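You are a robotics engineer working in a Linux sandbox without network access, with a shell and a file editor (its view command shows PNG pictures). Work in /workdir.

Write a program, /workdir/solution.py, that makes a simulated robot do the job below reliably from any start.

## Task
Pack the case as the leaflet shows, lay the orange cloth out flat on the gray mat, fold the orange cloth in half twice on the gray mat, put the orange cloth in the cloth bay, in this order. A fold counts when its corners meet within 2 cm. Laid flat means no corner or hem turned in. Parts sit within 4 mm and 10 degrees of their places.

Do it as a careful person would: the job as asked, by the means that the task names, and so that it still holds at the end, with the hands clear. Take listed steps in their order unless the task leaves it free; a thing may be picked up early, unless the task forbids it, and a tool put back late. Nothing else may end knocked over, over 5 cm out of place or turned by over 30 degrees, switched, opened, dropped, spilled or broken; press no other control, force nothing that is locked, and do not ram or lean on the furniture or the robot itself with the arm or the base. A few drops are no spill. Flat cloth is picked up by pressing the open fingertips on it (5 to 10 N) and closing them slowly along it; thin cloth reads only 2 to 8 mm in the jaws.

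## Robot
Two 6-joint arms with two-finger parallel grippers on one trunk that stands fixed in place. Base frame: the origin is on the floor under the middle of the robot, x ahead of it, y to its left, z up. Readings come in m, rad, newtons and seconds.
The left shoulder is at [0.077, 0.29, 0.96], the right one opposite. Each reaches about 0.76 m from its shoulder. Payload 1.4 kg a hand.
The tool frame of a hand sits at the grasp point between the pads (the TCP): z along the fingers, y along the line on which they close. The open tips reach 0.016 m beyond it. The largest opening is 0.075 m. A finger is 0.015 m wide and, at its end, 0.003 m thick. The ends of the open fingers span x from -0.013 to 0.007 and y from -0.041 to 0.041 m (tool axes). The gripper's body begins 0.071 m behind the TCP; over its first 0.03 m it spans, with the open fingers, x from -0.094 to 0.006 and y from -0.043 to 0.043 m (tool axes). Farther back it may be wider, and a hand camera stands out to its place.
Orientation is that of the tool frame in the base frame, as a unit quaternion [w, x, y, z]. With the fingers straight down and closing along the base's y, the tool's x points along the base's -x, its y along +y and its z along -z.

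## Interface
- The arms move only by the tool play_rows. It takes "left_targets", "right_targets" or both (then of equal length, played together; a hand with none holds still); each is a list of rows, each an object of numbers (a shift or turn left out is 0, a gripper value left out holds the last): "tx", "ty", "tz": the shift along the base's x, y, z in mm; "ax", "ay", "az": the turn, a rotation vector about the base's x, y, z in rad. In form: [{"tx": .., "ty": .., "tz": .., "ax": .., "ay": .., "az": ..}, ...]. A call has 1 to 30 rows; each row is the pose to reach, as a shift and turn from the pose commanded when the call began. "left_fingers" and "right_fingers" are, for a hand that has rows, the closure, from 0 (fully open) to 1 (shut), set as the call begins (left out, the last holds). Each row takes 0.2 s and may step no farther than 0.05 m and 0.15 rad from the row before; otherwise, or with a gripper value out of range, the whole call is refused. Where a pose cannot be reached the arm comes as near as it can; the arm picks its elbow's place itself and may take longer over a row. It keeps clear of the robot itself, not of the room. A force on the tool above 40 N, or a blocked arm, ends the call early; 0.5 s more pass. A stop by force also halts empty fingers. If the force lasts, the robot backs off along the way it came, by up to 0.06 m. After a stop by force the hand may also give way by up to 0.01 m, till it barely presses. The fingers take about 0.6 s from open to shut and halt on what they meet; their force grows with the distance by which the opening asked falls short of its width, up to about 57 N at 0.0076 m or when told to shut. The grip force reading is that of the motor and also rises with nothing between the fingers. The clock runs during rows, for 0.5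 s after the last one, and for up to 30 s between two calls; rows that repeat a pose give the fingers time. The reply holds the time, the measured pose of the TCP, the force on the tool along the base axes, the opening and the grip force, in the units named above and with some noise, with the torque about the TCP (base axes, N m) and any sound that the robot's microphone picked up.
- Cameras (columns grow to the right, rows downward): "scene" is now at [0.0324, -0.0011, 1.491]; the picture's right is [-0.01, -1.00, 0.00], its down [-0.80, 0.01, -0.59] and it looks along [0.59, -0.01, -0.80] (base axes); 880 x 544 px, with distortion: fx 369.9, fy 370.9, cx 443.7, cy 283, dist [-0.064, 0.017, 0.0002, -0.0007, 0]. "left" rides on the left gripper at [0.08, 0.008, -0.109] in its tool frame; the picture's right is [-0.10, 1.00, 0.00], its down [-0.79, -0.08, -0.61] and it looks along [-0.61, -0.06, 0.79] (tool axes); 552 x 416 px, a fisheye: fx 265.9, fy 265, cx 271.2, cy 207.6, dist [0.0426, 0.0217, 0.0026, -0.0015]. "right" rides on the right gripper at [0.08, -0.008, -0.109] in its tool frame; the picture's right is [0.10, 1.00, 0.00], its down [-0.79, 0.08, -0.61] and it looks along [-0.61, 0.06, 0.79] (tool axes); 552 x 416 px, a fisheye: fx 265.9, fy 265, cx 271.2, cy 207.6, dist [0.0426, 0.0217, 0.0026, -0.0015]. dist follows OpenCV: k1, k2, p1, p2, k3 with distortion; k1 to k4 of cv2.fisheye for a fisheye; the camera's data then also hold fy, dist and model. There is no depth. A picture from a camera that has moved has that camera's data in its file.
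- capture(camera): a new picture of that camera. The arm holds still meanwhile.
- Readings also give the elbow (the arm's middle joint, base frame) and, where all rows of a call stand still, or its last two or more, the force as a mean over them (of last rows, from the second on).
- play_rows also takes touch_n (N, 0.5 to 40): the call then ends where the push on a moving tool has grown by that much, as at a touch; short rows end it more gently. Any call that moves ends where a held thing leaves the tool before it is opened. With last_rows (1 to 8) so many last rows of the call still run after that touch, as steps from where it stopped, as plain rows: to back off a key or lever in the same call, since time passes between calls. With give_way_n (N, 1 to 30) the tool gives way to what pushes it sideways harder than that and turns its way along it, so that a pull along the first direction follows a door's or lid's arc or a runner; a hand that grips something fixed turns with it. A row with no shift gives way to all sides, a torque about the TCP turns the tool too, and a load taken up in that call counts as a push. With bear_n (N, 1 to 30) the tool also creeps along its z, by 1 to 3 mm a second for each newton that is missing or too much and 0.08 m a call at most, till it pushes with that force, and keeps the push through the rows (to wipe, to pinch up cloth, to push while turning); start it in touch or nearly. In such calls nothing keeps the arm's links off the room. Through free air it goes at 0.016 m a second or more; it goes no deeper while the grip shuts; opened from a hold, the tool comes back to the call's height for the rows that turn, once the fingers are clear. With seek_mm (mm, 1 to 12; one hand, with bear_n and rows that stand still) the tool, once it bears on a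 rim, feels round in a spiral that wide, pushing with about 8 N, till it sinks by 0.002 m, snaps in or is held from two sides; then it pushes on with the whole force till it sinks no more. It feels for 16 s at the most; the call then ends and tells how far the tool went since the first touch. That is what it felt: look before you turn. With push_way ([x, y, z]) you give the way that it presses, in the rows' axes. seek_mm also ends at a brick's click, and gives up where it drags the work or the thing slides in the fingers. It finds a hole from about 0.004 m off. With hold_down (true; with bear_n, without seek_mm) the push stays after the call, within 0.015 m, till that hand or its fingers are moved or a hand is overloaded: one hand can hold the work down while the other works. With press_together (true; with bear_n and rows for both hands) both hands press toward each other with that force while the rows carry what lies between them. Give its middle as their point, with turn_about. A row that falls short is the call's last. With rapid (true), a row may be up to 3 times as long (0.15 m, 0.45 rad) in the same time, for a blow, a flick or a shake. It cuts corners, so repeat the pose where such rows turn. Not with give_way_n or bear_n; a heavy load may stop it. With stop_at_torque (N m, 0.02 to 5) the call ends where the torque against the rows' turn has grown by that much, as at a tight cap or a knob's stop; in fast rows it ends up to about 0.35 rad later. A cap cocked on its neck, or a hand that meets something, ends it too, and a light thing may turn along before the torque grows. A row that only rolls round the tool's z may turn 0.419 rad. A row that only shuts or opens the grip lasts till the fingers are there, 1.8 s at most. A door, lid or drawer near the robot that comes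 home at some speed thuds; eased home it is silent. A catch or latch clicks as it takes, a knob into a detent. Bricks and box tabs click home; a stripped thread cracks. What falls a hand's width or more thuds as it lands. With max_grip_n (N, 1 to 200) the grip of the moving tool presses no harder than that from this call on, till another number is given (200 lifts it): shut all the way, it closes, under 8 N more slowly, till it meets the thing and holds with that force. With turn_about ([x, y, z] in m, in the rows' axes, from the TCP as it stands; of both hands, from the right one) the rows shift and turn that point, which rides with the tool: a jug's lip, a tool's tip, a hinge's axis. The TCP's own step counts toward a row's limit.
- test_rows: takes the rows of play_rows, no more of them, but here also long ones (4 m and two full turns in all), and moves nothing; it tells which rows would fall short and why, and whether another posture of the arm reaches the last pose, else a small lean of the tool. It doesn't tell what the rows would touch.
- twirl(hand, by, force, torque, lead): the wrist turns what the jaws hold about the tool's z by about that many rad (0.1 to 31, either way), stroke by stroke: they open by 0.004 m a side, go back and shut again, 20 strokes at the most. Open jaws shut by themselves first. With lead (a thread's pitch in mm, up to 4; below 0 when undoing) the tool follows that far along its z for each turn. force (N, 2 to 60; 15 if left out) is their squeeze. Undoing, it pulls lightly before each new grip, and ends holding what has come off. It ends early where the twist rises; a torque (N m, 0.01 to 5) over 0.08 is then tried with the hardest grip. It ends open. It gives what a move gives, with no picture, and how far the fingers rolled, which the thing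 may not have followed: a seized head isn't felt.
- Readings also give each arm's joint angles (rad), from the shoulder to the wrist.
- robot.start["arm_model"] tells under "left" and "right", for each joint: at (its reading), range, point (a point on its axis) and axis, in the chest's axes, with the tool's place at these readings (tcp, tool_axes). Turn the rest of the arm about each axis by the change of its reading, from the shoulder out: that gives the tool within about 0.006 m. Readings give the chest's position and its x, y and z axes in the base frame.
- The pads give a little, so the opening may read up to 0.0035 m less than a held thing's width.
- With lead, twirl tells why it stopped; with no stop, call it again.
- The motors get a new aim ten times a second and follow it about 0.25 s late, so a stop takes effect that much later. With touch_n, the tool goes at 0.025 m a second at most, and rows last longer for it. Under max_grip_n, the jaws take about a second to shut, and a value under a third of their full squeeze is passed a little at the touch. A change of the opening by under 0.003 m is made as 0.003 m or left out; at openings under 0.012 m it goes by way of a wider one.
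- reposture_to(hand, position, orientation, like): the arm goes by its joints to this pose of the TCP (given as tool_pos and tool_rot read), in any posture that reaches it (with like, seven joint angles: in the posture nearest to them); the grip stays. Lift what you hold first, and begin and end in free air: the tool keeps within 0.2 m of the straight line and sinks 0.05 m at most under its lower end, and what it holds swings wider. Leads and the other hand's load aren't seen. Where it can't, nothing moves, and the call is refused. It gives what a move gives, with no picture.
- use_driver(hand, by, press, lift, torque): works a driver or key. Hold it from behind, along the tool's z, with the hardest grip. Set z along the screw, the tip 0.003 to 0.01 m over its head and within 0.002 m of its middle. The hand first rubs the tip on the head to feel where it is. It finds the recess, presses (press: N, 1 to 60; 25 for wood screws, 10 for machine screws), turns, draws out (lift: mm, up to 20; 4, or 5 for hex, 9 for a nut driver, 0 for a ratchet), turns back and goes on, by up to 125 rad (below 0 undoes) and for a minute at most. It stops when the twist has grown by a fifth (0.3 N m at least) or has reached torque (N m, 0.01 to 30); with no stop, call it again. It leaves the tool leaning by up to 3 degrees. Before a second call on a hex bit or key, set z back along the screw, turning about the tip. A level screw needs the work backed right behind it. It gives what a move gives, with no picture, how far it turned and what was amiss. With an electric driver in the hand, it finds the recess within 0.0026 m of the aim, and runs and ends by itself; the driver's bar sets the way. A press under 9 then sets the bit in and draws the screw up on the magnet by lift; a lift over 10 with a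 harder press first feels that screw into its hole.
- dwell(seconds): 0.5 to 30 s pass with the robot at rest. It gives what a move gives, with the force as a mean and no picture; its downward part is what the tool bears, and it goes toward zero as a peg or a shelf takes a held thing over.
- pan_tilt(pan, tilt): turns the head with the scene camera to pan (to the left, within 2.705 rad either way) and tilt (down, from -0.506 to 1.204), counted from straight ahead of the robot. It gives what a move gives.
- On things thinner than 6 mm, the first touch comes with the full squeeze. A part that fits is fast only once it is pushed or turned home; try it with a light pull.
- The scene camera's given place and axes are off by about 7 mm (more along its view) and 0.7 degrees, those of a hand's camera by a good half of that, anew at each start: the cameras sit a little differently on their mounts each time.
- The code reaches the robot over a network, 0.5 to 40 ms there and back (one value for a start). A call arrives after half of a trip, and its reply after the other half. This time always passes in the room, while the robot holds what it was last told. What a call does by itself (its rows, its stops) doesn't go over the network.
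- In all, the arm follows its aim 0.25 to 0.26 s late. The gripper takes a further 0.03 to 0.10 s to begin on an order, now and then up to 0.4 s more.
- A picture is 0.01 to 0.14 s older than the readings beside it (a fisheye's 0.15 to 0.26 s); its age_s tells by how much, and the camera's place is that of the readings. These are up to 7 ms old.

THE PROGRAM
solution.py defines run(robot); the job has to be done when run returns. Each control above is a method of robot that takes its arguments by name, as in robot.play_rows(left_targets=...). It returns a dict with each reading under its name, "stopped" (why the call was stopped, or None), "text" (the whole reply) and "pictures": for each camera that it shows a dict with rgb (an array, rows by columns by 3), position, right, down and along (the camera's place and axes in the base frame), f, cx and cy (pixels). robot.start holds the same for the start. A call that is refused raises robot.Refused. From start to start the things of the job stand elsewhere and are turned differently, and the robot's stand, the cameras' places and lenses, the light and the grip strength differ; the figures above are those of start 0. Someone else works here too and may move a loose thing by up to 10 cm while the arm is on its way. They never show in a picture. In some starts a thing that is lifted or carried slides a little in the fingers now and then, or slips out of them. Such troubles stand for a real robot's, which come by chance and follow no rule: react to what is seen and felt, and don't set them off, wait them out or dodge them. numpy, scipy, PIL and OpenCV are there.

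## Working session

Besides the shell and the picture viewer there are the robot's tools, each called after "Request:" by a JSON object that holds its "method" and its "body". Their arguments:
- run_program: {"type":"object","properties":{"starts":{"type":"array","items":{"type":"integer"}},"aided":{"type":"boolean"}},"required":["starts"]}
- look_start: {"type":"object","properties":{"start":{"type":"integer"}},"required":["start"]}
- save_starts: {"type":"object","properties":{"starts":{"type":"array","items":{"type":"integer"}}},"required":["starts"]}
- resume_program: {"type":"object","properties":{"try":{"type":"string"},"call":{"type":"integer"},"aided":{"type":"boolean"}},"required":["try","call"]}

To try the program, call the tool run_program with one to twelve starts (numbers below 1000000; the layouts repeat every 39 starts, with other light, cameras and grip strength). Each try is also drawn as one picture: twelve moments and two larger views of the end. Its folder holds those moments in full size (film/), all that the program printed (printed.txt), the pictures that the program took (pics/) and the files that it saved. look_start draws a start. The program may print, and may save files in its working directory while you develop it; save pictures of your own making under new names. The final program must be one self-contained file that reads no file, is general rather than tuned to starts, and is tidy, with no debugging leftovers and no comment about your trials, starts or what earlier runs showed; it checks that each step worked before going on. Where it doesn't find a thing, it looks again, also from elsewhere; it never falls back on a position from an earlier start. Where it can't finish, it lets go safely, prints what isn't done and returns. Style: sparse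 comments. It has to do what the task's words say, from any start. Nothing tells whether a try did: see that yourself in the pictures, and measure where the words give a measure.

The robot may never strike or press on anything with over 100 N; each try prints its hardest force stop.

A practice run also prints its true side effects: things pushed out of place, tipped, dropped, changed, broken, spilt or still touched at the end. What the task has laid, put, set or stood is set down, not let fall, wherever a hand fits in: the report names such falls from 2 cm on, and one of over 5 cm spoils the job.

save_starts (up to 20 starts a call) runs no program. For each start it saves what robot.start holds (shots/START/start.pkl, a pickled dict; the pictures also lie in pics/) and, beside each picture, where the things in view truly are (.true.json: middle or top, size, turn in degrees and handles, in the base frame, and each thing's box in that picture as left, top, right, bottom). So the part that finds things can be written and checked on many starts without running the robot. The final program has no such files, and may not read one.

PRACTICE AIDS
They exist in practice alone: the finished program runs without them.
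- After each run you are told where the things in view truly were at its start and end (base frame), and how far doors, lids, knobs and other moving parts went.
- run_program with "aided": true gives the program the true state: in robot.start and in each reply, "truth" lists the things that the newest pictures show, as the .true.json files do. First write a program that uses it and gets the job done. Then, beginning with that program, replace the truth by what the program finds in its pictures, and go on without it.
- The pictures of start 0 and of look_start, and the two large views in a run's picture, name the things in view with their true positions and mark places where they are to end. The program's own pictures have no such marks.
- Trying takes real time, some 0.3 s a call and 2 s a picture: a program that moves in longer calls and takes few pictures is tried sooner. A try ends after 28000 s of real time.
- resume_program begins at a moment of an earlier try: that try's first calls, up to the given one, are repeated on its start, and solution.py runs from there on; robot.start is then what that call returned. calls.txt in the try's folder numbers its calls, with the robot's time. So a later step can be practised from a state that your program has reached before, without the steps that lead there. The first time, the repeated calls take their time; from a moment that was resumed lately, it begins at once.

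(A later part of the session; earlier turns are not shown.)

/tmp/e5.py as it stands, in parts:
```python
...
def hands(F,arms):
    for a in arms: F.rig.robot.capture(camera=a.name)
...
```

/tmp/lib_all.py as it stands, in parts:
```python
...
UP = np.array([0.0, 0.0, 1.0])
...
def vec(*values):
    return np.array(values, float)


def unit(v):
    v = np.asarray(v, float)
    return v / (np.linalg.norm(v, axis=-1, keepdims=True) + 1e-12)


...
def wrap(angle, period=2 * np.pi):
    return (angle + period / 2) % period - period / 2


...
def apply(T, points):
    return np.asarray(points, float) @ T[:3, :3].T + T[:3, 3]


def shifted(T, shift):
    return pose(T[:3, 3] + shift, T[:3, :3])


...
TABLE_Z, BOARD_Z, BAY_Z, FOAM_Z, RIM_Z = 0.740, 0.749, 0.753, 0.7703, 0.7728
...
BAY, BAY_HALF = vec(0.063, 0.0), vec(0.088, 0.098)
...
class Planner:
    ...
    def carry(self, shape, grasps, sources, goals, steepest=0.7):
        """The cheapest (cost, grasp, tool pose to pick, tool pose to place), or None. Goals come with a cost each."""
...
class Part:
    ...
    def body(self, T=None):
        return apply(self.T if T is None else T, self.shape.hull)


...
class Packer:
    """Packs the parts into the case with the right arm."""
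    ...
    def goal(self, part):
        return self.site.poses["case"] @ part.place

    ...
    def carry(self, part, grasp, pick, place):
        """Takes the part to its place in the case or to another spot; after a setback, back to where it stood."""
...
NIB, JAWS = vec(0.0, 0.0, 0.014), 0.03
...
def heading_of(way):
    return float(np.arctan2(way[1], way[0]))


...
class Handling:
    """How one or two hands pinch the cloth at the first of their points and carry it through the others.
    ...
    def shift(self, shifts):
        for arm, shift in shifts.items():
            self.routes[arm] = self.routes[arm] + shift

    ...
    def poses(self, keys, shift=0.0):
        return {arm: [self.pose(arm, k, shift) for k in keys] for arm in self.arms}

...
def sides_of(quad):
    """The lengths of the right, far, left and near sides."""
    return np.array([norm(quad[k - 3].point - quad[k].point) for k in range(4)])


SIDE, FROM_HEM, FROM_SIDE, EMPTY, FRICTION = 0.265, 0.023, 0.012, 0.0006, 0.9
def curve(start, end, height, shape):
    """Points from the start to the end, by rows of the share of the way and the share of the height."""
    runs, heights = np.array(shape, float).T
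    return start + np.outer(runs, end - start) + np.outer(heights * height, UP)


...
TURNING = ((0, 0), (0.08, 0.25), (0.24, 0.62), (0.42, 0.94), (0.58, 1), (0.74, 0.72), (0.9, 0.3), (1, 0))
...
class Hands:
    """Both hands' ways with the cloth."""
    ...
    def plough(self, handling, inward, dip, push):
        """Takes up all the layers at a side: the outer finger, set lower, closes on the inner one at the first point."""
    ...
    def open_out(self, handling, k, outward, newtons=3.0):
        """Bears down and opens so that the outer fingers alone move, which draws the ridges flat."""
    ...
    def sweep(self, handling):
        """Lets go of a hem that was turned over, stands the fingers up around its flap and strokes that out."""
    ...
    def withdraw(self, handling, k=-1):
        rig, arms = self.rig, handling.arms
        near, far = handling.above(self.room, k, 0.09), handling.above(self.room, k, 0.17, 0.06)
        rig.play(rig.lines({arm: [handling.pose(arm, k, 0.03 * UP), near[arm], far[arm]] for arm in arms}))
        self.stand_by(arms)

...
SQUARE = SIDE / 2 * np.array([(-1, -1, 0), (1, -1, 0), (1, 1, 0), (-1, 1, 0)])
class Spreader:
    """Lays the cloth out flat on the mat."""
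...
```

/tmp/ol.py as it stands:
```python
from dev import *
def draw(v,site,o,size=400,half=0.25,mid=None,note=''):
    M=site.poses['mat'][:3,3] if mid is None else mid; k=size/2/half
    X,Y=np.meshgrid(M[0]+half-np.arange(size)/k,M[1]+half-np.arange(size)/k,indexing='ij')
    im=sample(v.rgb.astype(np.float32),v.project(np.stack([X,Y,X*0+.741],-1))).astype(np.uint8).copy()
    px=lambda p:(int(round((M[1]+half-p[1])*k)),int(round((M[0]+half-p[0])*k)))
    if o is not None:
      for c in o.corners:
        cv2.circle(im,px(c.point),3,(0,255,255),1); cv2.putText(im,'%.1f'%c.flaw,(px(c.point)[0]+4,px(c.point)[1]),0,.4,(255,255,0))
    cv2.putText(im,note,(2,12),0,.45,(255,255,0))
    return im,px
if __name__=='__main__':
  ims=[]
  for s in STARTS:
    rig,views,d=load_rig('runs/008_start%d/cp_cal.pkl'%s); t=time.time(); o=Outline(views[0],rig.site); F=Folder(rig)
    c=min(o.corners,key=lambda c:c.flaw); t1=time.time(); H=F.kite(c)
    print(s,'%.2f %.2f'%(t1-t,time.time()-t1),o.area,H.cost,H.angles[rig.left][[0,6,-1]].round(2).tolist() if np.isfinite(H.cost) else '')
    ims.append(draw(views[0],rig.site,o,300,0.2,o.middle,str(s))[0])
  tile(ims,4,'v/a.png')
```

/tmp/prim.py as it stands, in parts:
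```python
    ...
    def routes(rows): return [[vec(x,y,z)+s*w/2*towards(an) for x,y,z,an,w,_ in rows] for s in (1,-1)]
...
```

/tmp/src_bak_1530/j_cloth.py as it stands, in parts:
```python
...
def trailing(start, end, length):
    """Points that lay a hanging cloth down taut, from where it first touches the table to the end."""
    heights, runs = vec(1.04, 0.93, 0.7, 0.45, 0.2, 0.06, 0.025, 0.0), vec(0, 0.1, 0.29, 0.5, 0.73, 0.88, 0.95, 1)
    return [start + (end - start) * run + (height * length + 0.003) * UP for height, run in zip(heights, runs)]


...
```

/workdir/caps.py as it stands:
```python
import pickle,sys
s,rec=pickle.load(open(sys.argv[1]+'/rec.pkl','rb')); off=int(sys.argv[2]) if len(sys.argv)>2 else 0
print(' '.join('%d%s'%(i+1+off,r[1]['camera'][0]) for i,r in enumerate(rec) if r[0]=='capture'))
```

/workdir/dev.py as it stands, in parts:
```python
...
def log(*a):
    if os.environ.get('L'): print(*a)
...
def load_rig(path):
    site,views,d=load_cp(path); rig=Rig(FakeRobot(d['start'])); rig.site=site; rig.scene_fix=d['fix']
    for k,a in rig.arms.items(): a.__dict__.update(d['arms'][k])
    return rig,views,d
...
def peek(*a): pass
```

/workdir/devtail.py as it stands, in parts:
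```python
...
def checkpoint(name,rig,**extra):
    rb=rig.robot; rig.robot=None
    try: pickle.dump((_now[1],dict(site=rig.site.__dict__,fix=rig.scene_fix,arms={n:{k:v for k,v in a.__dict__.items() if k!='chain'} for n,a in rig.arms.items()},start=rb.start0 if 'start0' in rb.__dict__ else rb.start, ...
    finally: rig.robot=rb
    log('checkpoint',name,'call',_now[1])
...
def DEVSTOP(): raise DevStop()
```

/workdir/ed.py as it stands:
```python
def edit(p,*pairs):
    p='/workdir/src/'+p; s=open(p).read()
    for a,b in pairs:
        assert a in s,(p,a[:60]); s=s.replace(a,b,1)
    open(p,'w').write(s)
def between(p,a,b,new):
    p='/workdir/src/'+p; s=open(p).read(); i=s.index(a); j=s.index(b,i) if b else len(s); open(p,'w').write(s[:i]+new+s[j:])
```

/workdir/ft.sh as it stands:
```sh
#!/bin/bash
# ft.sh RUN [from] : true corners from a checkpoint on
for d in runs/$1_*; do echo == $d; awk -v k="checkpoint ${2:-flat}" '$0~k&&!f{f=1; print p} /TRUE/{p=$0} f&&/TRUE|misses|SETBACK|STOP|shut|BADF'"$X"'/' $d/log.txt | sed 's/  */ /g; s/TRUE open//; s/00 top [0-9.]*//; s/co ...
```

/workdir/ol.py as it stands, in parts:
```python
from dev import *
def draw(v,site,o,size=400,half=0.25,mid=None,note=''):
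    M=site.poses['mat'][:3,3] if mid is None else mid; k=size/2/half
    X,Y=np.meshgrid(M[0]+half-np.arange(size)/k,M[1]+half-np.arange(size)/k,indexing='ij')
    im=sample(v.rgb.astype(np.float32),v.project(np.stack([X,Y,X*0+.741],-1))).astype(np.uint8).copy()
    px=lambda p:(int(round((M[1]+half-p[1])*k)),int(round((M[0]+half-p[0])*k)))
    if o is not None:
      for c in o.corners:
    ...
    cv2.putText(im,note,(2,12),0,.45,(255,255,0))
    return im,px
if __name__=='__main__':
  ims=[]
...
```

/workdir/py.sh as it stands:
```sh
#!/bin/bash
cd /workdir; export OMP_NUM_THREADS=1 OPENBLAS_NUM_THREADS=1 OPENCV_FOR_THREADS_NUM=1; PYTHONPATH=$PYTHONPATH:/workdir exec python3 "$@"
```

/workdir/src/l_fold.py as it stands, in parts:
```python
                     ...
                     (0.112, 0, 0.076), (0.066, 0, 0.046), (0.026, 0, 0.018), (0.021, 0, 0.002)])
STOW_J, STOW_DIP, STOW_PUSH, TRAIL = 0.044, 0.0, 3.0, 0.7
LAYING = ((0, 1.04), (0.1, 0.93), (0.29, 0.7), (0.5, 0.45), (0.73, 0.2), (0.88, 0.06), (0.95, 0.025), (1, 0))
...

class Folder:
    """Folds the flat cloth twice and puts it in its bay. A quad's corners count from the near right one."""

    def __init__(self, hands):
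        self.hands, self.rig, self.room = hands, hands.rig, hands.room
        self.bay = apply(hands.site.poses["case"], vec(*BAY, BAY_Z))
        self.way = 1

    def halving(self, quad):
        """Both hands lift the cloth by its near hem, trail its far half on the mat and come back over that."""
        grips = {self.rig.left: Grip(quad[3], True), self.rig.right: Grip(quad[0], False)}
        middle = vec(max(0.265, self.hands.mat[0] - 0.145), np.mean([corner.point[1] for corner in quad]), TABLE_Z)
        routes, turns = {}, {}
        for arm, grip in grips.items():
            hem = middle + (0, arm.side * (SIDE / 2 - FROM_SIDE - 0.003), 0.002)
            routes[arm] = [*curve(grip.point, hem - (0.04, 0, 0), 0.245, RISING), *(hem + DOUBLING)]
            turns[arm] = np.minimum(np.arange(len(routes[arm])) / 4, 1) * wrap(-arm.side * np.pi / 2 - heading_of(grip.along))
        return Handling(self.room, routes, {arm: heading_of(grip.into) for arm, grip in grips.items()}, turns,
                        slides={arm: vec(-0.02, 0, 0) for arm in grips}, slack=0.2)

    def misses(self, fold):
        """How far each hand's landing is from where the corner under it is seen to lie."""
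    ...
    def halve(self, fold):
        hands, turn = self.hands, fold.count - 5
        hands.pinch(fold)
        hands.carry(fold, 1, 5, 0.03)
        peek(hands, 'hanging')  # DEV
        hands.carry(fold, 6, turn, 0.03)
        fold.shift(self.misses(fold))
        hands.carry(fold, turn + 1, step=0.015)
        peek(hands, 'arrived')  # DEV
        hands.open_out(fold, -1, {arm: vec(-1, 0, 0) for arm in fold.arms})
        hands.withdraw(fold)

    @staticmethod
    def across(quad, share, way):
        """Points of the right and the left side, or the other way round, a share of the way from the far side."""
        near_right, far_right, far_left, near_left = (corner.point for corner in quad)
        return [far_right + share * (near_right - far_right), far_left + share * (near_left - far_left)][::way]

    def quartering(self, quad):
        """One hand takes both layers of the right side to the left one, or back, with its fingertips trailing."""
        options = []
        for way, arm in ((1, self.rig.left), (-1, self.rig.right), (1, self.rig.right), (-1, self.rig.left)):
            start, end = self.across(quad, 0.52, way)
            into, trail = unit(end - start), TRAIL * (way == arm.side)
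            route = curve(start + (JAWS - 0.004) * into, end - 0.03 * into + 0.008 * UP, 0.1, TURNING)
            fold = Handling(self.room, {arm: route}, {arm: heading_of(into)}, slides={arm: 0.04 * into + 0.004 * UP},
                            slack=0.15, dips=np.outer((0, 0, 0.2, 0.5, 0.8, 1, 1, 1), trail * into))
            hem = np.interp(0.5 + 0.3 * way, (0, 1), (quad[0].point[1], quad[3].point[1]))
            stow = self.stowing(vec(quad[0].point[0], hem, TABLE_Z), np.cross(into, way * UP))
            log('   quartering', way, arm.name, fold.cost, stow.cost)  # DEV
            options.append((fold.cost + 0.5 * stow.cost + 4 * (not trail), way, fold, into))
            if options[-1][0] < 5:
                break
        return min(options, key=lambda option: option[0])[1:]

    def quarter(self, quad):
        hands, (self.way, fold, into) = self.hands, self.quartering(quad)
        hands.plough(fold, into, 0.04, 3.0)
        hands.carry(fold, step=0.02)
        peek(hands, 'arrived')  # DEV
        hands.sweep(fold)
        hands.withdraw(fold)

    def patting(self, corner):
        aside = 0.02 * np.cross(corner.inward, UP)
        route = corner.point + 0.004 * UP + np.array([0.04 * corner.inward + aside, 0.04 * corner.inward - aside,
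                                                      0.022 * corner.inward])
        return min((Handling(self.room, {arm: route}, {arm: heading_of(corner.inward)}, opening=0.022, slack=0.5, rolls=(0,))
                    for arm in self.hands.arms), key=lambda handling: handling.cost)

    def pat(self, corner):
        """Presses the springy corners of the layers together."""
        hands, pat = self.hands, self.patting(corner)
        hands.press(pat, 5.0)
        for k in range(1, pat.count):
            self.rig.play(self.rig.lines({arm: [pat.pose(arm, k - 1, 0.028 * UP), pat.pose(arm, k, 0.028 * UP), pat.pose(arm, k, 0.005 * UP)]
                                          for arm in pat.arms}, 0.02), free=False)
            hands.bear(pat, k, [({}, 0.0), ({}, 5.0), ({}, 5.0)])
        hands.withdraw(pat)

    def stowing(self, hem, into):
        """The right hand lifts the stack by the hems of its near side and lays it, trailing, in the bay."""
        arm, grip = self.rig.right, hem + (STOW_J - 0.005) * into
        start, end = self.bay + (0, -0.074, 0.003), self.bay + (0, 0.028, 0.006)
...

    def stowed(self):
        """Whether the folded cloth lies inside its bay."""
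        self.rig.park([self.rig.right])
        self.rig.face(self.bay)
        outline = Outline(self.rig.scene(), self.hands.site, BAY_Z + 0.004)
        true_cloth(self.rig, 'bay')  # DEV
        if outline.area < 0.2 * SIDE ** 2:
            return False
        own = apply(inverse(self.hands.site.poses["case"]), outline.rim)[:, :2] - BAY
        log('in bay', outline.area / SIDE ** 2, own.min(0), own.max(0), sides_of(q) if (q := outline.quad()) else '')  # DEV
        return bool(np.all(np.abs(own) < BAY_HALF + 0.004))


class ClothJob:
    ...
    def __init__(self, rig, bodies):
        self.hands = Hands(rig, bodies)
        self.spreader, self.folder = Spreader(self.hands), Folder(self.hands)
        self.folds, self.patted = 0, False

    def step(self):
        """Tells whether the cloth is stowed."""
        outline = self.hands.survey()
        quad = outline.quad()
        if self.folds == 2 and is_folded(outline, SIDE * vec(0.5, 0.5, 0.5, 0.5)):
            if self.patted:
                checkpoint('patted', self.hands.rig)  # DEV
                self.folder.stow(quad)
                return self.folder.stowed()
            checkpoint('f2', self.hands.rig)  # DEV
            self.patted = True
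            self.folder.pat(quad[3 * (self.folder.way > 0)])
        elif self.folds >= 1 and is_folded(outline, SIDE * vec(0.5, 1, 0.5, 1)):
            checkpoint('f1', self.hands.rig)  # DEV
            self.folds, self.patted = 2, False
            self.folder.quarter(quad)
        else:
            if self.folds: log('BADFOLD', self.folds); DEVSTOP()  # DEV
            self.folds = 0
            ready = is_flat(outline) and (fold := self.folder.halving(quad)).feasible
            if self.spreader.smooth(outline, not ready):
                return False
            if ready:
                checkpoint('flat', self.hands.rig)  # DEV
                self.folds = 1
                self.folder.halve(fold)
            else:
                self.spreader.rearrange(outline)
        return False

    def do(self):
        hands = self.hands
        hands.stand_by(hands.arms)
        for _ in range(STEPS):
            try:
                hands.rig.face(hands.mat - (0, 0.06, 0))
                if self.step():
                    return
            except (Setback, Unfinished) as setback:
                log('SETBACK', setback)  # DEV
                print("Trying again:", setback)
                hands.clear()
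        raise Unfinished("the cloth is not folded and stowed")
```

```bash
cd /workdir; X='|MEET|in bay|DONE|Error' ./ft.sh 036
```

```text
== runs/036_start14
86  0.97  120,111,3 133,-154,1 -128,-171,1 -139,91,1
94 shut left 0.0022 10.2000
94 shut right 0.0015 58.1000
97 trailed  0.60  -126,115,1 -137,-146,4 9,-163,96 9,97,94
97 misses {'left': [1.0,17.0],'right': [-11.0,14.0]}
99 arrived  0.47  -129,121,1 -132,-146,1 -121,-148,1 -115,116,2
99 arrived MEET [11.2 14.9]
103 opened  0.48  -145,119,1 -150,-146,0 -147,-149,1 -136,111,2
103 opened MEET [ 4.4 12.1]
109  0.48  -146,119,1 -150,-146,1 -148,-149,1 -138,113,3
109 MEET [ 3.6 10.2]
109 BADFOLD 1
 rig=quick(robot); ClothJob(rig,packed_bodies(rig)).do(); log('DONE')
 if self.folds: log('BADFOLD',self.folds); DEVSTOP() # DEV
 File "solution.py",line 2697,in DEVSTOP
 def DEVSTOP(): raise DevStop()
== runs/036_start19
86  0.98  103,93,1 111,-171,1 -148,-191,1 -156,72,3
94 shut left 0.0022 13.9000
94 shut right 0.0020 18.1000
97 trailed  0.60  -152,90,3 -147,-172,2 -8,-178,92 -8,79,98
97 misses {'left': [-6.0,10.0],'right': [-2.0,6.0]}
99 arrived  0.48  -166,92,3 -145,-170,2 -131,-173,1 -142,92,1
99 arrived MEET [14.4 24.1]
103 opened  0.49  -180,90,2 -165,-169,0 -159,-173,1 -164,89,1
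103 opened MEET [ 7.3 16.1]
109  0.49  -180,90,3 -164,-170,1 -159,-174,1 -166,91,3
109 MEET [ 6.4 14. ]
117 closing  0.49  -180,91,3 -164,-167,1 -159,-171,1 -165,92,3
117 closing MEET [ 6.4 15. ]
120 closing  0.48  -180,91,3 -162,-168,1 -157,-171,1 -165,92,3
120 closing MEET [ 5.8 15. ]
123 closing  0.47  -180,91,3 -158,-167,2 -152,-170,3 -165,92,3
123 closing MEET [ 6.8 15. ]
125 shut left 0.0064 30.1000
127 arrived  0.26  -180,91,3 -172,63,31 -173,66,34 -166,94,3
127 arrived MEET [ 4.4 14.3 40.4 40.4 42.2 42.4]
130 let go  0.27  -180,92,3 -178,72,10 -180,79,11 -166,94,3
130 let go MEET [ 7.3 14.1 15.3 21.3 22. 26. ]
133 upright  0.27  -180,92,3 -179,73,4 -181,80,4 -166,94,4
133 upright MEET [ 7.3 12.1 14.2 19.1 20.5 24.7]
136 swept  0.27  -180,92,3 -180,72,4 -181,80,4 -166,94,4
136 swept MEET [ 8.1 12.1 14.2 20. 20.5 26.1]
141  0.27  -180,92,3 -180,72,4 -181,80,4 -166,94,4
141 MEET [ 8.1 12.1 14.2 20. 20.5 26.1]
154  0.27  -180,92,2 -182,72,3 -183,79,3 -169,94,4
154 MEET [ 7.1 11.4 13.4 20.1 20.5 25.6]
154 SETBACK the cloth is out of reach
157  0.27  -180,92,2 -182,72,3 -183,79,3 -169,94,4
157 MEET [ 7.1 11.4 13.4 20.1 20.5 25.6]
157 SETBACK the cloth is out of reach
159  0.27  -180,92,2 -182,72,3 -183,79,3 -169,94,4
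159 MEET [ 7.1 11.4 13.4 20.1 20.5 25.6]
159 SETBACK the cloth is out of reach
161  0.27  -180,92,2 -182,72,3 -183,79,3 -169,94,4
161 MEET [ 7.1 11.4 13.4 20.1 20.5 25.6]
165 SETBACK the cloth was moved
170  0.27  -180,92,2 -182,72,3 -183,79,3 -169,94,4
170 MEET [ 7.1 11.4 13.4 20.1 20.5 25.6]
175 SETBACK the arm fell short
181  0.27  -180,92,2 -182,72,3 -183,79,3 -169,94,4
181 MEET [ 7.1 11.4 13.4 20.1 20.5 25.6]
185 SETBACK the cloth was moved
190  0.27  -180,92,2 -182,72,3 -183,79,3 -169,94,4
190 MEET [ 7.1 11.4 13.4 20.1 20.5 25.6]
190 SETBACK the cloth is out of reach
192  0.27  -180,92,2 -182,72,3 -183,79,3 -169,94,4
192 MEET [ 7.1 11.4 13.4 20.1 20.5 25.6]
192 SETBACK the cloth is out of reach
194  0.27  -180,92,2 -182,72,3 -183,79,3 -169,94,4
194 MEET [ 7.1 11.4 13.4 20.1 20.5 25.6]
199 SETBACK the arm fell short
205  0.27  -180,92,2 -182,72,3 -183,79,3 -169,94,4
205 MEET [ 7.1 11.4 13.4 20.1 20.5 25.6]
209 SETBACK the cloth was moved
214  0.27  -180,92,2 -182,72,3 -183,79,3 -169,94,4
214 MEET [ 7.1 11.4 13.4 20.1 20.5 25.6]
219 SETBACK the arm fell short
225  0.27  -180,92,2 -182,72,3 -183,79,3 -169,94,4
225 MEET [ 7.1 11.4 13.4 20.1 20.5 25.6]
225 SETBACK the cloth is out of reach
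227  0.27  -180,92,2 -182,72,3 -183,79,3 -169,94,4
227 MEET [ 7.1 11.4 13.4 20.1 20.5 25.6]
231 SETBACK the cloth was moved
236  0.27  -180,92,2 -182,72,3 -183,79,3 -169,94,4
236 MEET [ 7.1 11.4 13.4 20.1 20.5 25.6]
236 SETBACK the cloth is out of reach
238  0.27  -180,92,2 -182,72,3 -183,79,3 -169,94,4
238 MEET [ 7.1 11.4 13.4 20.1 20.5 25.6]
243 SETBACK the arm fell short
249  0.27  -180,92,2 -182,72,3 -183,79,3 -169,94,4
249 MEET [ 7.1 11.4 13.4 20.1 20.5 25.6]
249 SETBACK the cloth is out of reach
251  0.27  -180,92,2 -182,72,3 -183,79,3 -169,94,4
251 MEET [ 7.1 11.4 13.4 20.1 20.5 25.6]
251 SETBACK the cloth is out of reach
253  0.27  -180,92,2 -182,72,3 -183,79,3 -169,94,4
253 MEET [ 7.1 11.4 13.4 20.1 20.5 25.6]
253 SETBACK the cloth is out of reach
255  0.27  -180,92,2 -182,72,3 -183,79,3 -169,94,4
255 MEET [ 7.1 11.4 13.4 20.1 20.5 25.6]
255 SETBACK the cloth is out of reach
257  0.27  -180,92,2 -182,72,3 -183,79,3 -169,94,4
257 MEET [ 7.1 11.4 13.4 20.1 20.5 25.6]
257 SETBACK the cloth is out of reach
259  0.27  -180,92,2 -182,72,3 -183,79,3 -169,94,4
259 MEET [ 7.1 11.4 13.4 20.1 20.5 25.6]
263 SETBACK the cloth was moved
268  0.27  -180,92,2 -182,72,3 -183,79,3 -169,94,4
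268 MEET [ 7.1 11.4 13.4 20.1 20.5 25.6]
268 SETBACK the cloth is out of reach
270  0.27  -180,92,2 -182,72,3 -183,79,3 -169,94,4
270 MEET [ 7.1 11.4 13.4 20.1 20.5 25.6]
270 SETBACK the cloth is out of reach
272  0.27  -180,92,2 -182,72,3 -183,79,3 -169,94,4
272 MEET [ 7.1 11.4 13.4 20.1 20.5 25.6]
272 SETBACK the cloth is out of reach
274  0.27  -180,92,2 -182,72,3 -183,79,3 -169,94,4
274 MEET [ 7.1 11.4 13.4 20.1 20.5 25.6]
279 SETBACK the arm fell short
285  0.27  -180,92,2 -182,72,3 -183,79,3 -169,94,4
285 MEET [ 7.1 11.4 13.4 20.1 20.5 25.6]
285 SETBACK the cloth is out of reach
287  0.27  -180,92,2 -182,72,3 -183,79,3 -169,94,4
287 MEET [ 7.1 11.4 13.4 20.1 20.5 25.6]
291 SETBACK the cloth was moved
296  0.27  -180,92,2 -182,72,3 -183,79,3 -169,94,4
296 MEET [ 7.1 11.4 13.4 20.1 20.5 25.6]
296 SETBACK the cloth is out of reach
298  0.27  -180,92,2 -182,72,3 -183,79,3 -169,94,4
298 MEET [ 7.1 11.4 13.4 20.1 20.5 25.6]
303 SETBACK the arm fell short
309  0.27  -180,92,2 -182,72,3 -183,79,3 -169,94,4
309 MEET [ 7.1 11.4 13.4 20.1 20.5 25.6]
309 SETBACK the cloth is out of reach
311  0.27  -180,92,2 -182,72,3 -183,79,3 -169,94,4
311 MEET [ 7.1 11.4 13.4 20.1 20.5 25.6]
315 SETBACK the cloth was moved
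320  0.27  -180,92,2 -182,72,3 -183,79,3 -169,94,4
320 MEET [ 7.1 11.4 13.4 20.1 20.5 25.6]
325 SETBACK the arm fell short
 rig=quick(robot); ClothJob(rig,packed_bodies(rig)).do(); log('DONE')
== runs/036_start7
84  0.98  117,162,1 130,-102,1 -131,-122,1 -143,144,1
92 shut left 0.0022 6.7000
92 shut right 0.0021 7.4000
95 trailed  0.61  -146,158,2 -148,-104,3 0,-111,91 1,146,92
95 misses {'left': [-13.0,6.0],'right': [-13.0,2.0]}
97 arrived  0.47  -154,159,2 -148,-103,3 -131,-103,2 -137,159,2
97 arrived MEET [17. 17.]
101 opened  0.50  -161,158,0 -167,-101,1 -158,-101,1 -150,157,1
101 opened MEET [ 9. 11.1]
107  0.50  -161,158,2 -167,-101,2 -158,-103,2 -151,157,2
107 MEET [ 9.2 10. ]
115 closing  0.48  -160,159,2 -159,-100,1 -158,-100,2 -151,158,2
115 closing MEET [1.4 9.1]
118 closing  0.48  -160,159,2 -156,-100,6 -152,-102,7 -151,158,2
118 closing MEET [4.6 9.1]
121 closing  0.47  -160,159,2 -150,-99,6 -145,-100,6 -151,158,2
121 closing MEET [5.1 9.1]
123 shut left 0.0046 34.7000
125 arrived  0.26  -160,160,1 -131,114,39 -137,144,36 -151,161,3
125 arrived MEET [ 9.3 30.7 39.7 44.8 62.5 66.3]
128 let go  0.26  -160,161,2 -151,141,24 -148,153,17 -152,161,3
128 let go MEET [ 8.1 14.2 16.6 20.8 29. 31.1]
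131 upright  0.26  -160,161,2 -153,147,12 -149,155,10 -153,161,4
131 upright MEET [ 7.3 9.2 9.4 14.9 16.1 18.6]
134 swept  0.26  -160,161,2 -155,147,7 -150,155,6 -153,161,4
134 swept MEET [ 7. 7.3 9.5 12.3 14.5 15.7]
139  0.26  -160,161,2 -155,147,7 -150,155,6 -153,161,4
139 MEET [ 7. 7.3 9.5 12.3 14.5 15.7]
152  0.26  -160,161,2 -156,147,4 -151,155,5 -154,161,4
152 MEET [ 6.3 6.8 9.5 11.2 14.1 14.7]
161 closing  0.26  -153,162,2 -148,148,5 -143,157,6 -147,162,5
161 closing MEET [ 6.5 6.7 10.3 11.9 14. 15.2]
164 closing  0.26  -145,160,1 -133,145,9 -131,153,12 -139,157,3
164 closing MEET [ 7. 8.8 12.7 14.7 19.1 20.8]
167 closing  0.26  -144,160,1 -131,143,12 -128,150,17 -138,154,2
167 closing MEET [ 8.5 9.1 16.4 18.5 24.1 24.7]
170 closing  0.26  -144,159,1 -127,141,16 -127,150,16 -137,151,2
170 closing MEET [ 9. 10.7 17.2 19.9 24.4 28.9]
172 shut right 0.0038 20.9000
174 lifted  0.18  -183,176,2 -84,143,160 -74,150,161 -89,158,148
174 lifted MEET [12.2 19.8 21.4]
178 arrived  0.21  94,-290,14 102,-286,29 109,-286,30 109,-276,14
178 arrived MEET [ 7.1 17.5 18.9 19.3 20.5 22.3]
182 opened  0.23  91,-288,13 99,-275,25 107,-281,29 109,-272,13
182 opened MEET [10.8 15.9 18.5 19.4 23.7 24.1]
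188 bay  0.23  91,-287,14 95,-273,15 107,-277,22 109,-272,13
188 bay MEET [10.5 14.2 14.5 14.6 20.5 23.5]
188 in bay 0.2260 [-0.0804 -0.1005] [0.0553 0.0505] 
188 DONE
== runs/036_start8
145  0.96  152,106,1 144,-158,2 -109,-156,1 -106,109,1
153 shut left 0.0022 8.2000
153 shut right 0.0022 8.3000
156 trailed  0.58  -84,110,4 -83,-154,1 54,-154,95 54,107,91
156 misses {'left': [-4.0,7.0],'right': [-4.0,1.0]}
158 arrived  0.48  -96,109,2 -84,-154,1 -70,-153,2 -77,111,1
158 arrived MEET [14.1 19.1]
162 opened  0.50  -109,108,1 -95,-153,0 -94,-153,1 -95,111,2
162 opened MEET [ 1.4 14.4]
168  0.50  -108,108,2 -96,-155,1 -94,-156,2 -95,111,4
168 MEET [ 2.4 13.5]
176 closing  0.48  -107,108,2 -94,-154,1 -93,-154,2 -95,110,4
176 closing MEET [ 1.4 12.3]
179 closing  0.48  -107,109,2 -88,-151,1 -87,-151,1 -94,111,4
179 closing MEET [ 1. 13.3]
182 closing  0.47  -107,109,2 -83,-150,1 -72,-151,6 -94,111,4
182 closing MEET [12.1 13.3]
184 shut left 0.0023 53.9000
186 arrived  0.26  -108,109,2 -92,83,35 -98,92,37 -96,113,4
186 arrived MEET [11. 12.8 39.2 40.2 43.3 45. ]
189 let go  0.26  -108,109,2 -105,93,7 -107,102,4 -97,113,4
189 let go MEET [ 7.3 9.7 11.9 14.9 17. 21.7]
192 upright  0.26  -108,109,2 -106,93,9 -107,102,4 -97,113,4
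192 upright MEET [ 7.3 10.3 11.9 14.9 17.6 22.5]
195 swept  0.26  -108,109,2 -106,94,7 -108,102,4 -97,113,4
195 swept MEET [ 7.3 8.8 11.9 15.6 15.9 21.2]
200  0.26  -108,109,2 -106,94,7 -108,102,4 -97,113,4
200 MEET [ 7.3 8.8 11.9 15.6 15.9 21.2]
213  0.27  -108,109,1 -114,91,4 -113,100,3 -102,112,4
213 MEET [ 7.3 9.1 10.5 16.3 19.2 24.2]
222 closing  0.27  -99,113,2 -102,94,6 -103,104,2 -93,116,5
222 closing MEET [ 7.3 9.8 10.8 15.9 19.6 23.8]
225 closing  0.26  -99,111,1 -95,89,13 -98,94,14 -93,102,5
225 closing MEET [ 5.9 11.5 13. 15.4 21.4 25.4]
228 closing  0.25  -98,110,1 -91,82,17 -84,92,21 -94,99,4
228 closing MEET [12.1 12.8 20.9 21.6 30.3 33. ]
231 closing  0.26  -97,109,1 -88,77,15 -81,87,15 -92,99,5
231 closing MEET [11.9 12.2 19.1 24.5 30.6 36.1]
233 shut right 0.0029 9.8000
235 lifted  0.18  -96,116,2 -43,90,145 -34,93,148 -91,114,3
235 lifted MEET [5.5 9.9]
239 arrived  0.21  -17,-290,14 82,-273,14 91,-284,14 -9,-288,18
239 arrived MEET [ 9.2 14.2 92.3]
243 opened  0.22  -19,-290,14 84,-268,14 89,-287,15 -11,-287,18
243 opened MEET [ 9.4 19.7 97. ]
249 bay  0.22  -19,-290,14 82,-267,14 89,-287,14 -11,-288,18
249 bay MEET [ 9.2 21.2 95.4]
249 in bay 0.2038 [-0.0826 -0.0877] [0.0588 0.0542] [0.1413 0.1472 0.1015 0.0871]
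249 DONE
```

```bash
cd /workdir; for s in 7 8 14 19; do grep -A2 -E "MEET" runs/036_start$s/log.txt | grep -E "area" | head -3 | cut -c1-170; echo; done; grep -E "SHORT|press \[" runs/036_start19/log.txt | sed -n '6,9p' | cut -c1-220; python3 caps.py runs/036_start14 | tail -5
```

```text
[107 194s] area 0.497 1(-166,-103 a95 f0.6) x(-34,-112 a92 f0.3) x(-30,157 a89 f0.3) 0(-161,154 a93 f0.4) [132 270 131 258]
[139 232s] area 0.255 x(-161,26 a87 f0.3) x(-22,24 a84 f0.8) x(-28,158 a92 f0.4) 0(-160,158 a91 f0.2) [138 134 132 132]
[152 257s] area 0.255 x(-160,26 a88 f0.2) x(-22,24 a84 f0.8) x(-29,158 a94 f0.5) 0(-160,157 a92 f0.3) [137 134 131 131]

[168 293s] area 0.496 1(-96,-154 a90 f0.0) x(34,-152 a90 f0.1) x(22,117 a85 f0.6) 0(-109,108 a92 f0.6) [130 270 131 264]
[200 331s] area 0.254 x(-101,-22 a90 f0.2) x(34,-17 a84 f0.9) x(23,116 a87 f0.4) 0(-108,110 a97 f0.9) [135 134 132 132]
[213 355s] area 0.257 x(-100,-23 a89 f0.3) x(34,-16 a83 f0.9) x(23,116 a87 f0.4) 0(-109,111 a102 f1.5) [135 134 132 135]

[109 200s] area 0.493 1(-150,-146 a90 f0.2) x(-24,-152 a92 f0.4) x(-15,120 a84 f0.4) 0(-144,119 a88 f0.2) [125 274 129 265]

[109 206s] area 0.497 1(-163,-173 a89 f0.4) x(-34,-169 a92 f0.3) x(-46,100 a85 f0.4) 0(-179,90 a88 f0.3) [129 270 133 264]
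[141 244s] area 0.257 x(-168,-43 a90 f0.2) x(-32,-33 a83 f0.7) x(-45,100 a86 f0.5) 0(-178,92 a92 f0.5) [136 134 133 136]
[154 269s] area 0.259 x(-167,-44 a90 f0.3) x(-32,-33 a83 f1.0) x(-45,100 a85 f0.5) 0(-179,92 a95 f0.8) [136 134 133 137]

[75 142s] press [('left', [87, -152], [-0.59, 0.45, 0.0], [-0.59, 0.45, 0.0]), ('right', [-137, -170], [0.82, 0.3, 0.0], [0.82, 0.3, 0.0])] cost 0.3861
[86 164s] press [('left', [-131, 61], [1.62, -0.15, 0.0], [1.57, 0.0, 0.0]), ('right', [-126, -176], [1.63, 0.15, 0.0], [1.57, 0.15, 0.0])] cost 0.1726
[109 206s] press [('left', [-102, -160], [0.05, 0.0, -0.04], [0.05, 0.0, 0.7])] cost 0.0197
[141 244s] press [('left', [-163, 50], [0.82, 0.0, 0.0], [0.82, 0.0, 0.0])] cost 0.0000
6s 7l 8r 12r 20s 22l 23r 26l 27r 46s 47l 48r 53s 56l 57r 64s 67l 68r 75s 78l 79r 86s 89l 90r 97s 99s 103s 104l 105r 109s
```

```bash
cd /workdir; cat osheet.py | head -40; HALF=0.19 NOC=1 ./py.sh osheet.py v/a.png 4 380 036_start14:109 036_start19:109,141 036_start7:107,139 036_start8:168,200,213
```

```text
# osheet.py out cols size run[:calls] ...  top-down scene views with outline corners and true corners
from ol import *
import re,ast
out,cols,size=sys.argv[1],int(sys.argv[2]),int(sys.argv[3]); ims=[]
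for a in sys.argv[4:]:
    run,_,calls=a.partition(':'); run='runs/'+run; V=pickle.load(open(run+'/views.pkl','rb')); site=Site.__new__(Site); site.__dict__.update(V.pop('site')); txt=open(run+'/log.txt').read()
    for n in ([int(c) for c in calls.split(',')] if calls else [n for n in V if not V[n]['fisheye']]):
        v=unpack_views([V[n]])[0]; o=Outline(v,site); m=re.search(r'\[%d \d+s\].*TRUE open (\S+) top \S+ corners (.*)'%n,txt)
        half=float(os.environ.get('HALF',0.25)); mid=o.middle if 'HALF' in os.environ and o.area>0.001 else None
        im,px=draw(v,site,None if 'NOC' in os.environ else o,size,half,mid,note='%s:%d %s'%(run.split('start')[-1],n,m[1][:4] if m else ''))
        if m:
            for k,c in enumerate(ast.literal_eval(m[2])): p=px(apply(site.poses['mat'],vec(*c)/1000)); cv2.drawMarker(im,p,(0,0,255),0,6); cv2.putText(im,str(k),(p[0]-10,p[1]+12),0,.4,(80,80,255))
        ims.append(im)
    while not calls and len(ims)%cols: ims.append(ims[0]*0)
tile(ims,cols,out)
```

View /workdir/v/a.png

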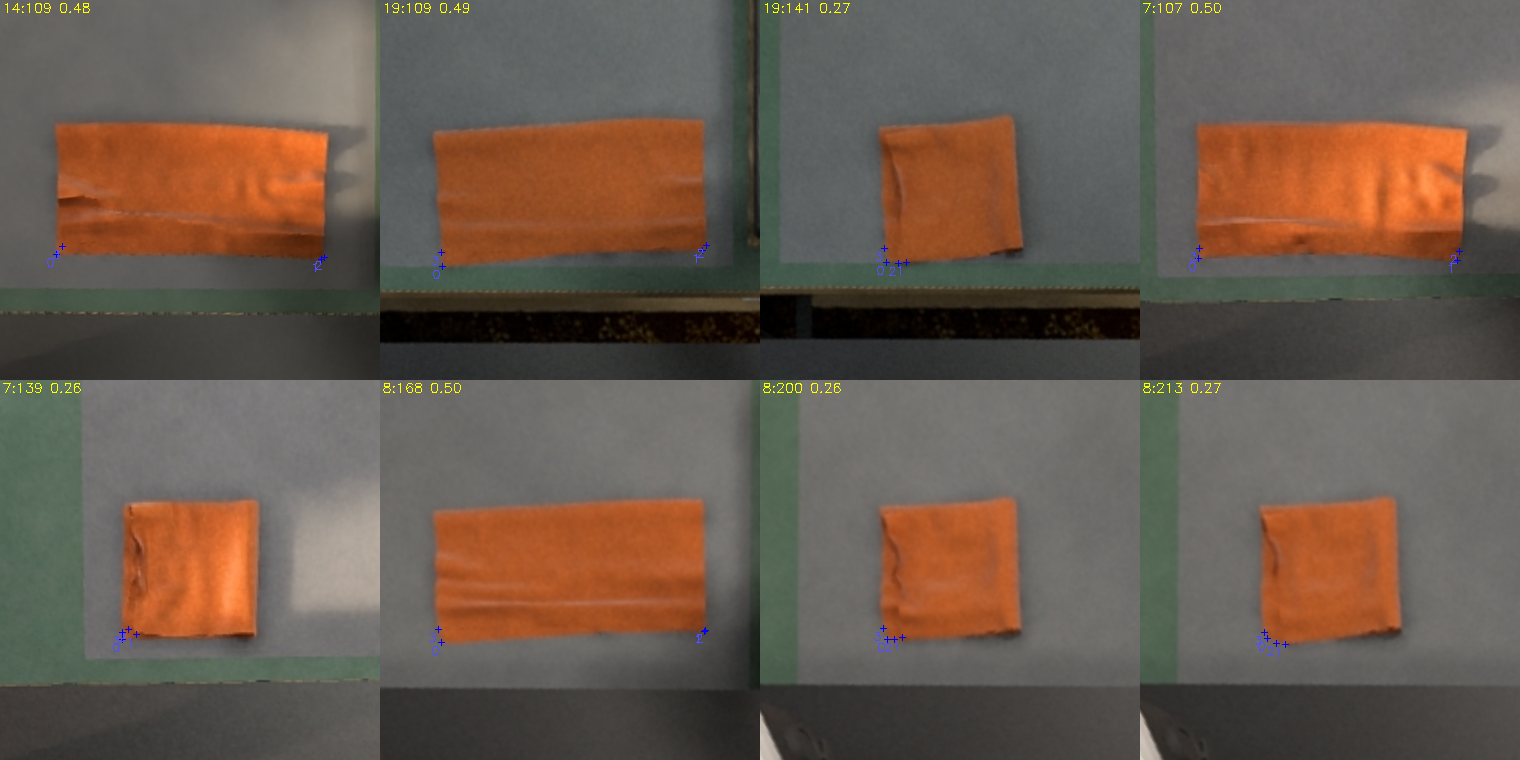

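```bash
cd /workdir
cat > e_tmp.py <<'E'
from ed import *
between('l_fold.py','STOW_J,','class Folder','''STOW_J, STOW_DIP, STOW_PUSH, TRAIL = 0.04, -0.04, 3.0, 0.7


def is_folded(outline, sides):
    """Whether the outline has these sides; layers whose corners miss each other by 2 cm make one of them 1 cm longer."""
    quad = outline.quad()
    return bool(quad and np.all(np.abs(sides_of(quad) - sides) < 0.011)
                and abs(outline.area / (sides[0] * sides[1]) - 1) < 0.09)


''')
edit('l_fold.py',
("        self.way = 1\n",""),
("        middle = vec(max(0.265, self.hands.mat[0] - 0.145), np.mean([corner.point[1] for corner in quad]), TABLE_Z)\n",
 "        x, y, _ = self.hands.mat\n        middle = vec(max(0.265, x - 0.135), np.clip(0.07, y - 0.05, y + 0.045), TABLE_Z)\n"),
("""        hands.carry(fold, 6, turn, 0.03)
        fold.shift(self.misses(fold))
        hands.carry(fold, turn + 1, step=0.015)
""","""        hands.carry(fold, 6, turn, 0.03)
        for first in (turn + 1, turn + 3):
            fold.shift(self.misses(fold))
            hands.carry(fold, first, first + 1, 0.015)
"""),
("        self.folds, self.patted = 0, False\n","        self.folds = 0\n"),
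("            self.folds, self.patted = 2, False\n","            self.folds = 2\n"),
("SIDE * vec(0.5, 0.5, 0.5, 0.5)","vec(0.134, 0.132, 0.131, 0.132)"),
("SIDE * vec(0.5, 1, 0.5, 1)","vec(0.129, 0.27, 0.129, 0.264)"),
("""            if self.patted:
                checkpoint('patted', self.hands.rig)  # DEV
                self.folder.stow(quad)
                return self.folder.stowed()
            checkpoint('f2', self.hands.rig)  # DEV
            self.patted = True
            self.folder.pat(quad[3 * (self.folder.way > 0)])
        elif self.folds""","""            checkpoint('f2', self.hands.rig)  # DEV
            self.folder.stow(quad)
            return self.folder.stowed()
        if self.folds"""),
("                log('SETBACK', setback)  # DEV\n","                log('SETBACK', setback)  # DEV\n                self.devs = getattr(self, 'devs', 0) + 1; self.devs > 4 and DEVSTOP()  # DEV\n"),
)
between('l_fold.py','    @staticmethod\n    def across(','    def stowed(','''    @staticmethod
    def across(quad, share):
        """Points of the right and the left side, a share of the way from the far side."""
        near_right, far_right, far_left, near_left = (corner.point for corner in quad)
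        return far_right + share * (near_right - far_right), far_left + share * (near_left - far_left)

    def quartering(self, quad):
        """The left hand takes both layers of the right side over to the left one, with its fingertips trailing."""
        arm, (start, end) = self.rig.left, self.across(quad, 0.52)
        into = unit(end - start)
        route = curve(start + (JAWS - 0.004) * into, end - 0.02 * into + 0.008 * UP, 0.1, TURNING)
        return Handling(self.room, {arm: route}, {arm: heading_of(into)}, slides={arm: 0.04 * into + 0.004 * UP},
                        slack=0.15, dips=np.outer((0, 0, 0.2, 0.5, 0.8, 1, 1, 1), TRAIL * into)), into

    def quarter(self, quad):
        hands, (fold, into) = self.hands, self.quartering(quad)
        hands.plough(fold, into, 0.04, 3.0)
        hands.carry(fold, step=0.02)
        peek(hands, 'arrived')  # DEV
        hands.sweep(fold)
        hands.withdraw(fold)

    def stowing(self, quad):
        """The right hand takes the stack by its last crease and draws it over the case's wall, so that it never hangs."""
        arm, (crease, hems) = self.rig.right, self.across(quad, 0.55)
        into = unit(hems - crease)
        grip = crease + (STOW_J - 0.005) * into
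        route = [grip, grip + 0.014 * UP, *apply(self.hands.site.poses["case"], DRAWING + (BAY[0] - 0.005, BAY[1], BAY_Z))]
        turns = np.clip(np.arange(len(route)) - 1, 0, 1) * wrap(np.pi / 2 - heading_of(into))
        return Handling(self.room, {arm: route}, {arm: heading_of(into)}, {arm: turns}, opening=STOW_J, slack=0.2), into

    def stow(self, quad):
        hands, (stow, into) = self.hands, self.stowing(quad)
        hands.plough(stow, into, STOW_DIP, STOW_PUSH)
        hands.carry(stow, 1, 2, step=0.02)  # DEV
        peek(hands, 'lifted', stow.arms)  # DEV
        hands.carry(stow, 3, 4, step=0.02)  # DEV
        peek(hands, 'lifted')  # DEV
        hands.carry(stow, 5, step=0.02)
        peek(hands, 'arrived')  # DEV
        hands.open_out(stow, -1, {self.rig.right: vec(0, -1, 0)})
        hands.withdraw(stow)

''')
edit('l_fold.py',("STOW_J, STOW_DIP, STOW_PUSH, TRAIL =","""DRAWING = np.array([(0, 0.195, 0.005), (0, 0.16, 0.045), (0, 0.12, 0.055), (0, 0.04, 0.045), (0, -0.01, 0.018),
                    (0, -0.035, 0.005)])
STOW_J, STOW_DIP, STOW_PUSH, TRAIL ="""))
E
python3 e_tmp.py; grep -n "^BAY\|^MAT_HALF\|BAY_HALF" src/[a-f]*.py | head; cat > /tmp/t4.py <<'E'
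from dev import *
from types import SimpleNamespace as NS
def quad_of(pts):
    pts=np.array(pts); m=pts.mean(0)
    return [NS(point=p,inward=unit(unit(pts[k-1]-p)+unit(pts[(k+1)%4]-p))) for k,p in enumerate(pts)]
mats=[(0.345,-0.01),(0.345,0.04),(0.345,0.14),(0.345,0.19),(0.395,0.09),(0.395,0.14),(0.395,0.19),(0.445,0.09),(0.445,0.14)]
for s in (7,):
  for mx,my in mats:
    rig,views,d=load_rig('runs/032_start%d/cp_smooth.pkl'%s); M=rig.site.poses['mat']; sh=vec(mx,my,0)-M[:3,3]*(1,1,0)
    for k in rig.site.poses: rig.site.poses[k]=shifted(rig.site.poses[k],sh)
    P=Packer(rig); bodies=[p.body(P.goal(p))[::3] for p in P.parts]
    H=Hands(rig,bodies); S=Spreader(H); F=Folder(H); out=[]
    mid=(S.bounds[0]+S.bounds[1])/2
    q=mid+SQUARE; t=time.time(); h=F.halving(quad_of(q))
    x=h.routes[rig.left][-1][0]-0.021-0.015; y=(h.routes[rig.left][-1][1]+h.routes[rig.right][-1][1])/2
    out='%.3f %.2f h %.1f x %.3f y %.3f'%(mx,my,h.cost,x,y)
    for dy in (-0.015,0.015):
        q[:,0]=[x,x+SIDE/2,x+SIDE/2,x]; q[:,1]=y+dy+SQUARE[:,1]
        f,into=F.quartering(quad_of(q)); a=f.arms[0]
        q[:2,1]=y+dy
        st,_=F.stowing(quad_of(q))
        out+=' | q %.1f %s s %.1f %s'%(f.cost,f.angles[a][0].round(2)[:2] if f.feasible else '',st.cost,st.angles[rig.right][0].round(2)[:2] if st.feasible else '')
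    print(out)
E
./py.sh /tmp/t4.py 2>&1 | cut -c1-200
```

```text
src/b_edges.py:182:MAT_HALF, BOARD_HALF, CASE_HALF = vec(0.18, 0.20), vec(0.16, 0.185), vec(0.1555, 0.1026)
src/b_edges.py:189:BAY, BAY_HALF = vec(0.063, 0.0), vec(0.088, 0.098)
src/b_edges.py:268:        return np.where((np.abs(own - BAY) < BAY_HALF).all(-1), BAY_Z, z)
0.345 -0.01 h 0.2 x 0.250 y 0.035 | q 0.0 [0. 0.] s 0.0 [0. 0.] | q 0.0 [0. 0.] s 0.0 [0. 0.]
0.345 0.04 h 0.2 x 0.250 y 0.070 | q 0.0 [0. 0.] s 0.0 [0. 0.] | q 0.0 [0. 0.] s 0.0 [0. 0.]
0.345 0.14 h 0.2 x 0.250 y 0.090 | q 0.0 [0. 0.] s 0.0 [0. 0.] | q 0.0 [0. 0.] s 0.1 [0.   0.15]
0.345 0.19 h 0.1 x 0.250 y 0.140 | q 0.0 [0. 0.] s 10.2 [-3.21 -0.15] | q 0.0 [0. 0.] s 9.0 [-3.21 -0.15]
0.395 0.09 h 0.2 x 0.250 y 0.070 | q 0.0 [0. 0.] s 0.0 [0. 0.] | q 0.0 [0. 0.] s 0.0 [0. 0.]
0.395 0.14 h 0.2 x 0.250 y 0.090 | q 0.0 [0. 0.] s 0.0 [0. 0.] | q 0.0 [0. 0.] s 0.1 [0.   0.15]
0.395 0.19 h 0.1 x 0.250 y 0.140 | q 0.0 [0. 0.] s 10.4 [-3.21 -0.15] | q 0.0 [0. 0.] s 11.5 [-3.21 -0.15]
0.445 0.09 h 0.2 x 0.295 y 0.070 | q 0.0 [0. 0.] s 0.1 [0.   0.15] | q 0.0 [0. 0.] s 0.2 [0.   0.15]
0.445 0.14 h 0.2 x 0.295 y 0.090 | q 0.0 [0. 0.] s 0.1 [0.   0.15] | q 0.0 [0. 0.] s 0.2 [0.  0.3]
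```

```bash
cd /workdir; cat > /tmp/t5.py <<'E'
exec(open('/tmp/t4.py').read().split('mats=')[0])
for mx,my in ((0.345,0.19),(0.395,0.19)):
    rig,views,d=load_rig('runs/032_start7/cp_smooth.pkl'); M=rig.site.poses['mat']; sh=vec(mx,my,0)-M[:3,3]*(1,1,0)
    for k in rig.site.poses: rig.site.poses[k]=shifted(rig.site.poses[k],sh)
    P=Packer(rig); bodies=[p.body(P.goal(p))[::3] for p in P.parts]
    H=Hands(rig,bodies); S=Spreader(H); F=Folder(H)
    for x in (0.24,0.26,0.28):
      out='%.3f x %.2f'%(mx,x)
      for y in (0.115,0.125,0.135,0.15):
        q=vec(0,y,TABLE_Z)+SQUARE; q[:,0]=[x,x+SIDE/2,x+SIDE/2,x]
        f,into=F.quartering(quad_of(q)); a=f.arms[0]
        q[:2,1]=y
        st,_=F.stowing(quad_of(q))
        out+=' | %.3f q %.1f s %.1f %s'%(y,f.cost,st.cost,st.angles[rig.right][0].round(2)[:2] if st.feasible else '')
      print(out)
    print(st.angles[rig.right].round(2).tolist())
E
./py.sh /tmp/t5.py 2>&1 | cut -c1-220
```

```text
0.345 x 0.24 | 0.115 q 0.0 s 1.4 [-0.2  0. ] | 0.125 q 0.0 s 9.1 [-3.27  0.  ] | 0.135 q 0.0 s 10.2 [-3.21  0.  ] | 0.150 q 0.0 s inf 
0.345 x 0.26 | 0.115 q 0.0 s 0.4 [0.   0.15] | 0.125 q 0.0 s 10.2 [-3.21 -0.15] | 0.135 q 0.0 s 10.2 [-3.21 -0.15] | 0.150 q 0.0 s 9.0 [-3.21 -0.15]
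0.345 x 0.28 | 0.115 q 0.0 s 0.2 [0.  0.3] | 0.125 q 0.0 s 0.3 [0.   0.45] | 0.135 q 0.0 s 0.3 [0.   0.45] | 0.150 q 0.0 s 0.7 [0.07 0.45]
[[0.07, 0.45, 0.0], [0.22, 0.45, 0.0], [0.07, 0.3, 0.0], [0.07, 0.15, 0.0], [0.07, 0.15, 0.0], [0.07, 0.15, 0.0], [0.07, 0.15, 0.0], [0.07, 0.0, 0.0]]
0.395 x 0.24 | 0.115 q 0.0 s 1.4 [-0.2  0. ] | 0.125 q 0.0 s 10.4 [-3.27  0.  ] | 0.135 q 0.0 s 10.5 [-3.21  0.  ] | 0.150 q 0.0 s inf 
0.395 x 0.26 | 0.115 q 0.0 s 0.4 [0.   0.15] | 0.125 q 0.0 s 10.5 [-3.21 -0.15] | 0.135 q 0.0 s 10.5 [-3.21 -0.15] | 0.150 q 0.0 s 11.5 [-3.21 -0.15]
0.395 x 0.28 | 0.115 q 0.0 s 0.2 [0.  0.3] | 0.125 q 0.0 s 0.3 [0.   0.45] | 0.135 q 0.0 s 0.4 [0.   0.45] | 0.150 q 0.0 s 0.7 [0.07 0.45]
[[0.07, 0.45, 0.0], [0.22, 0.45, 0.0], [0.22, 0.3, 0.0], [0.07, 0.3, 0.0], [0.07, 0.15, 0.0], [0.07, 0.15, 0.0], [0.07, 0.15, 0.0], [0.07, 0.0, 0.0]]
```

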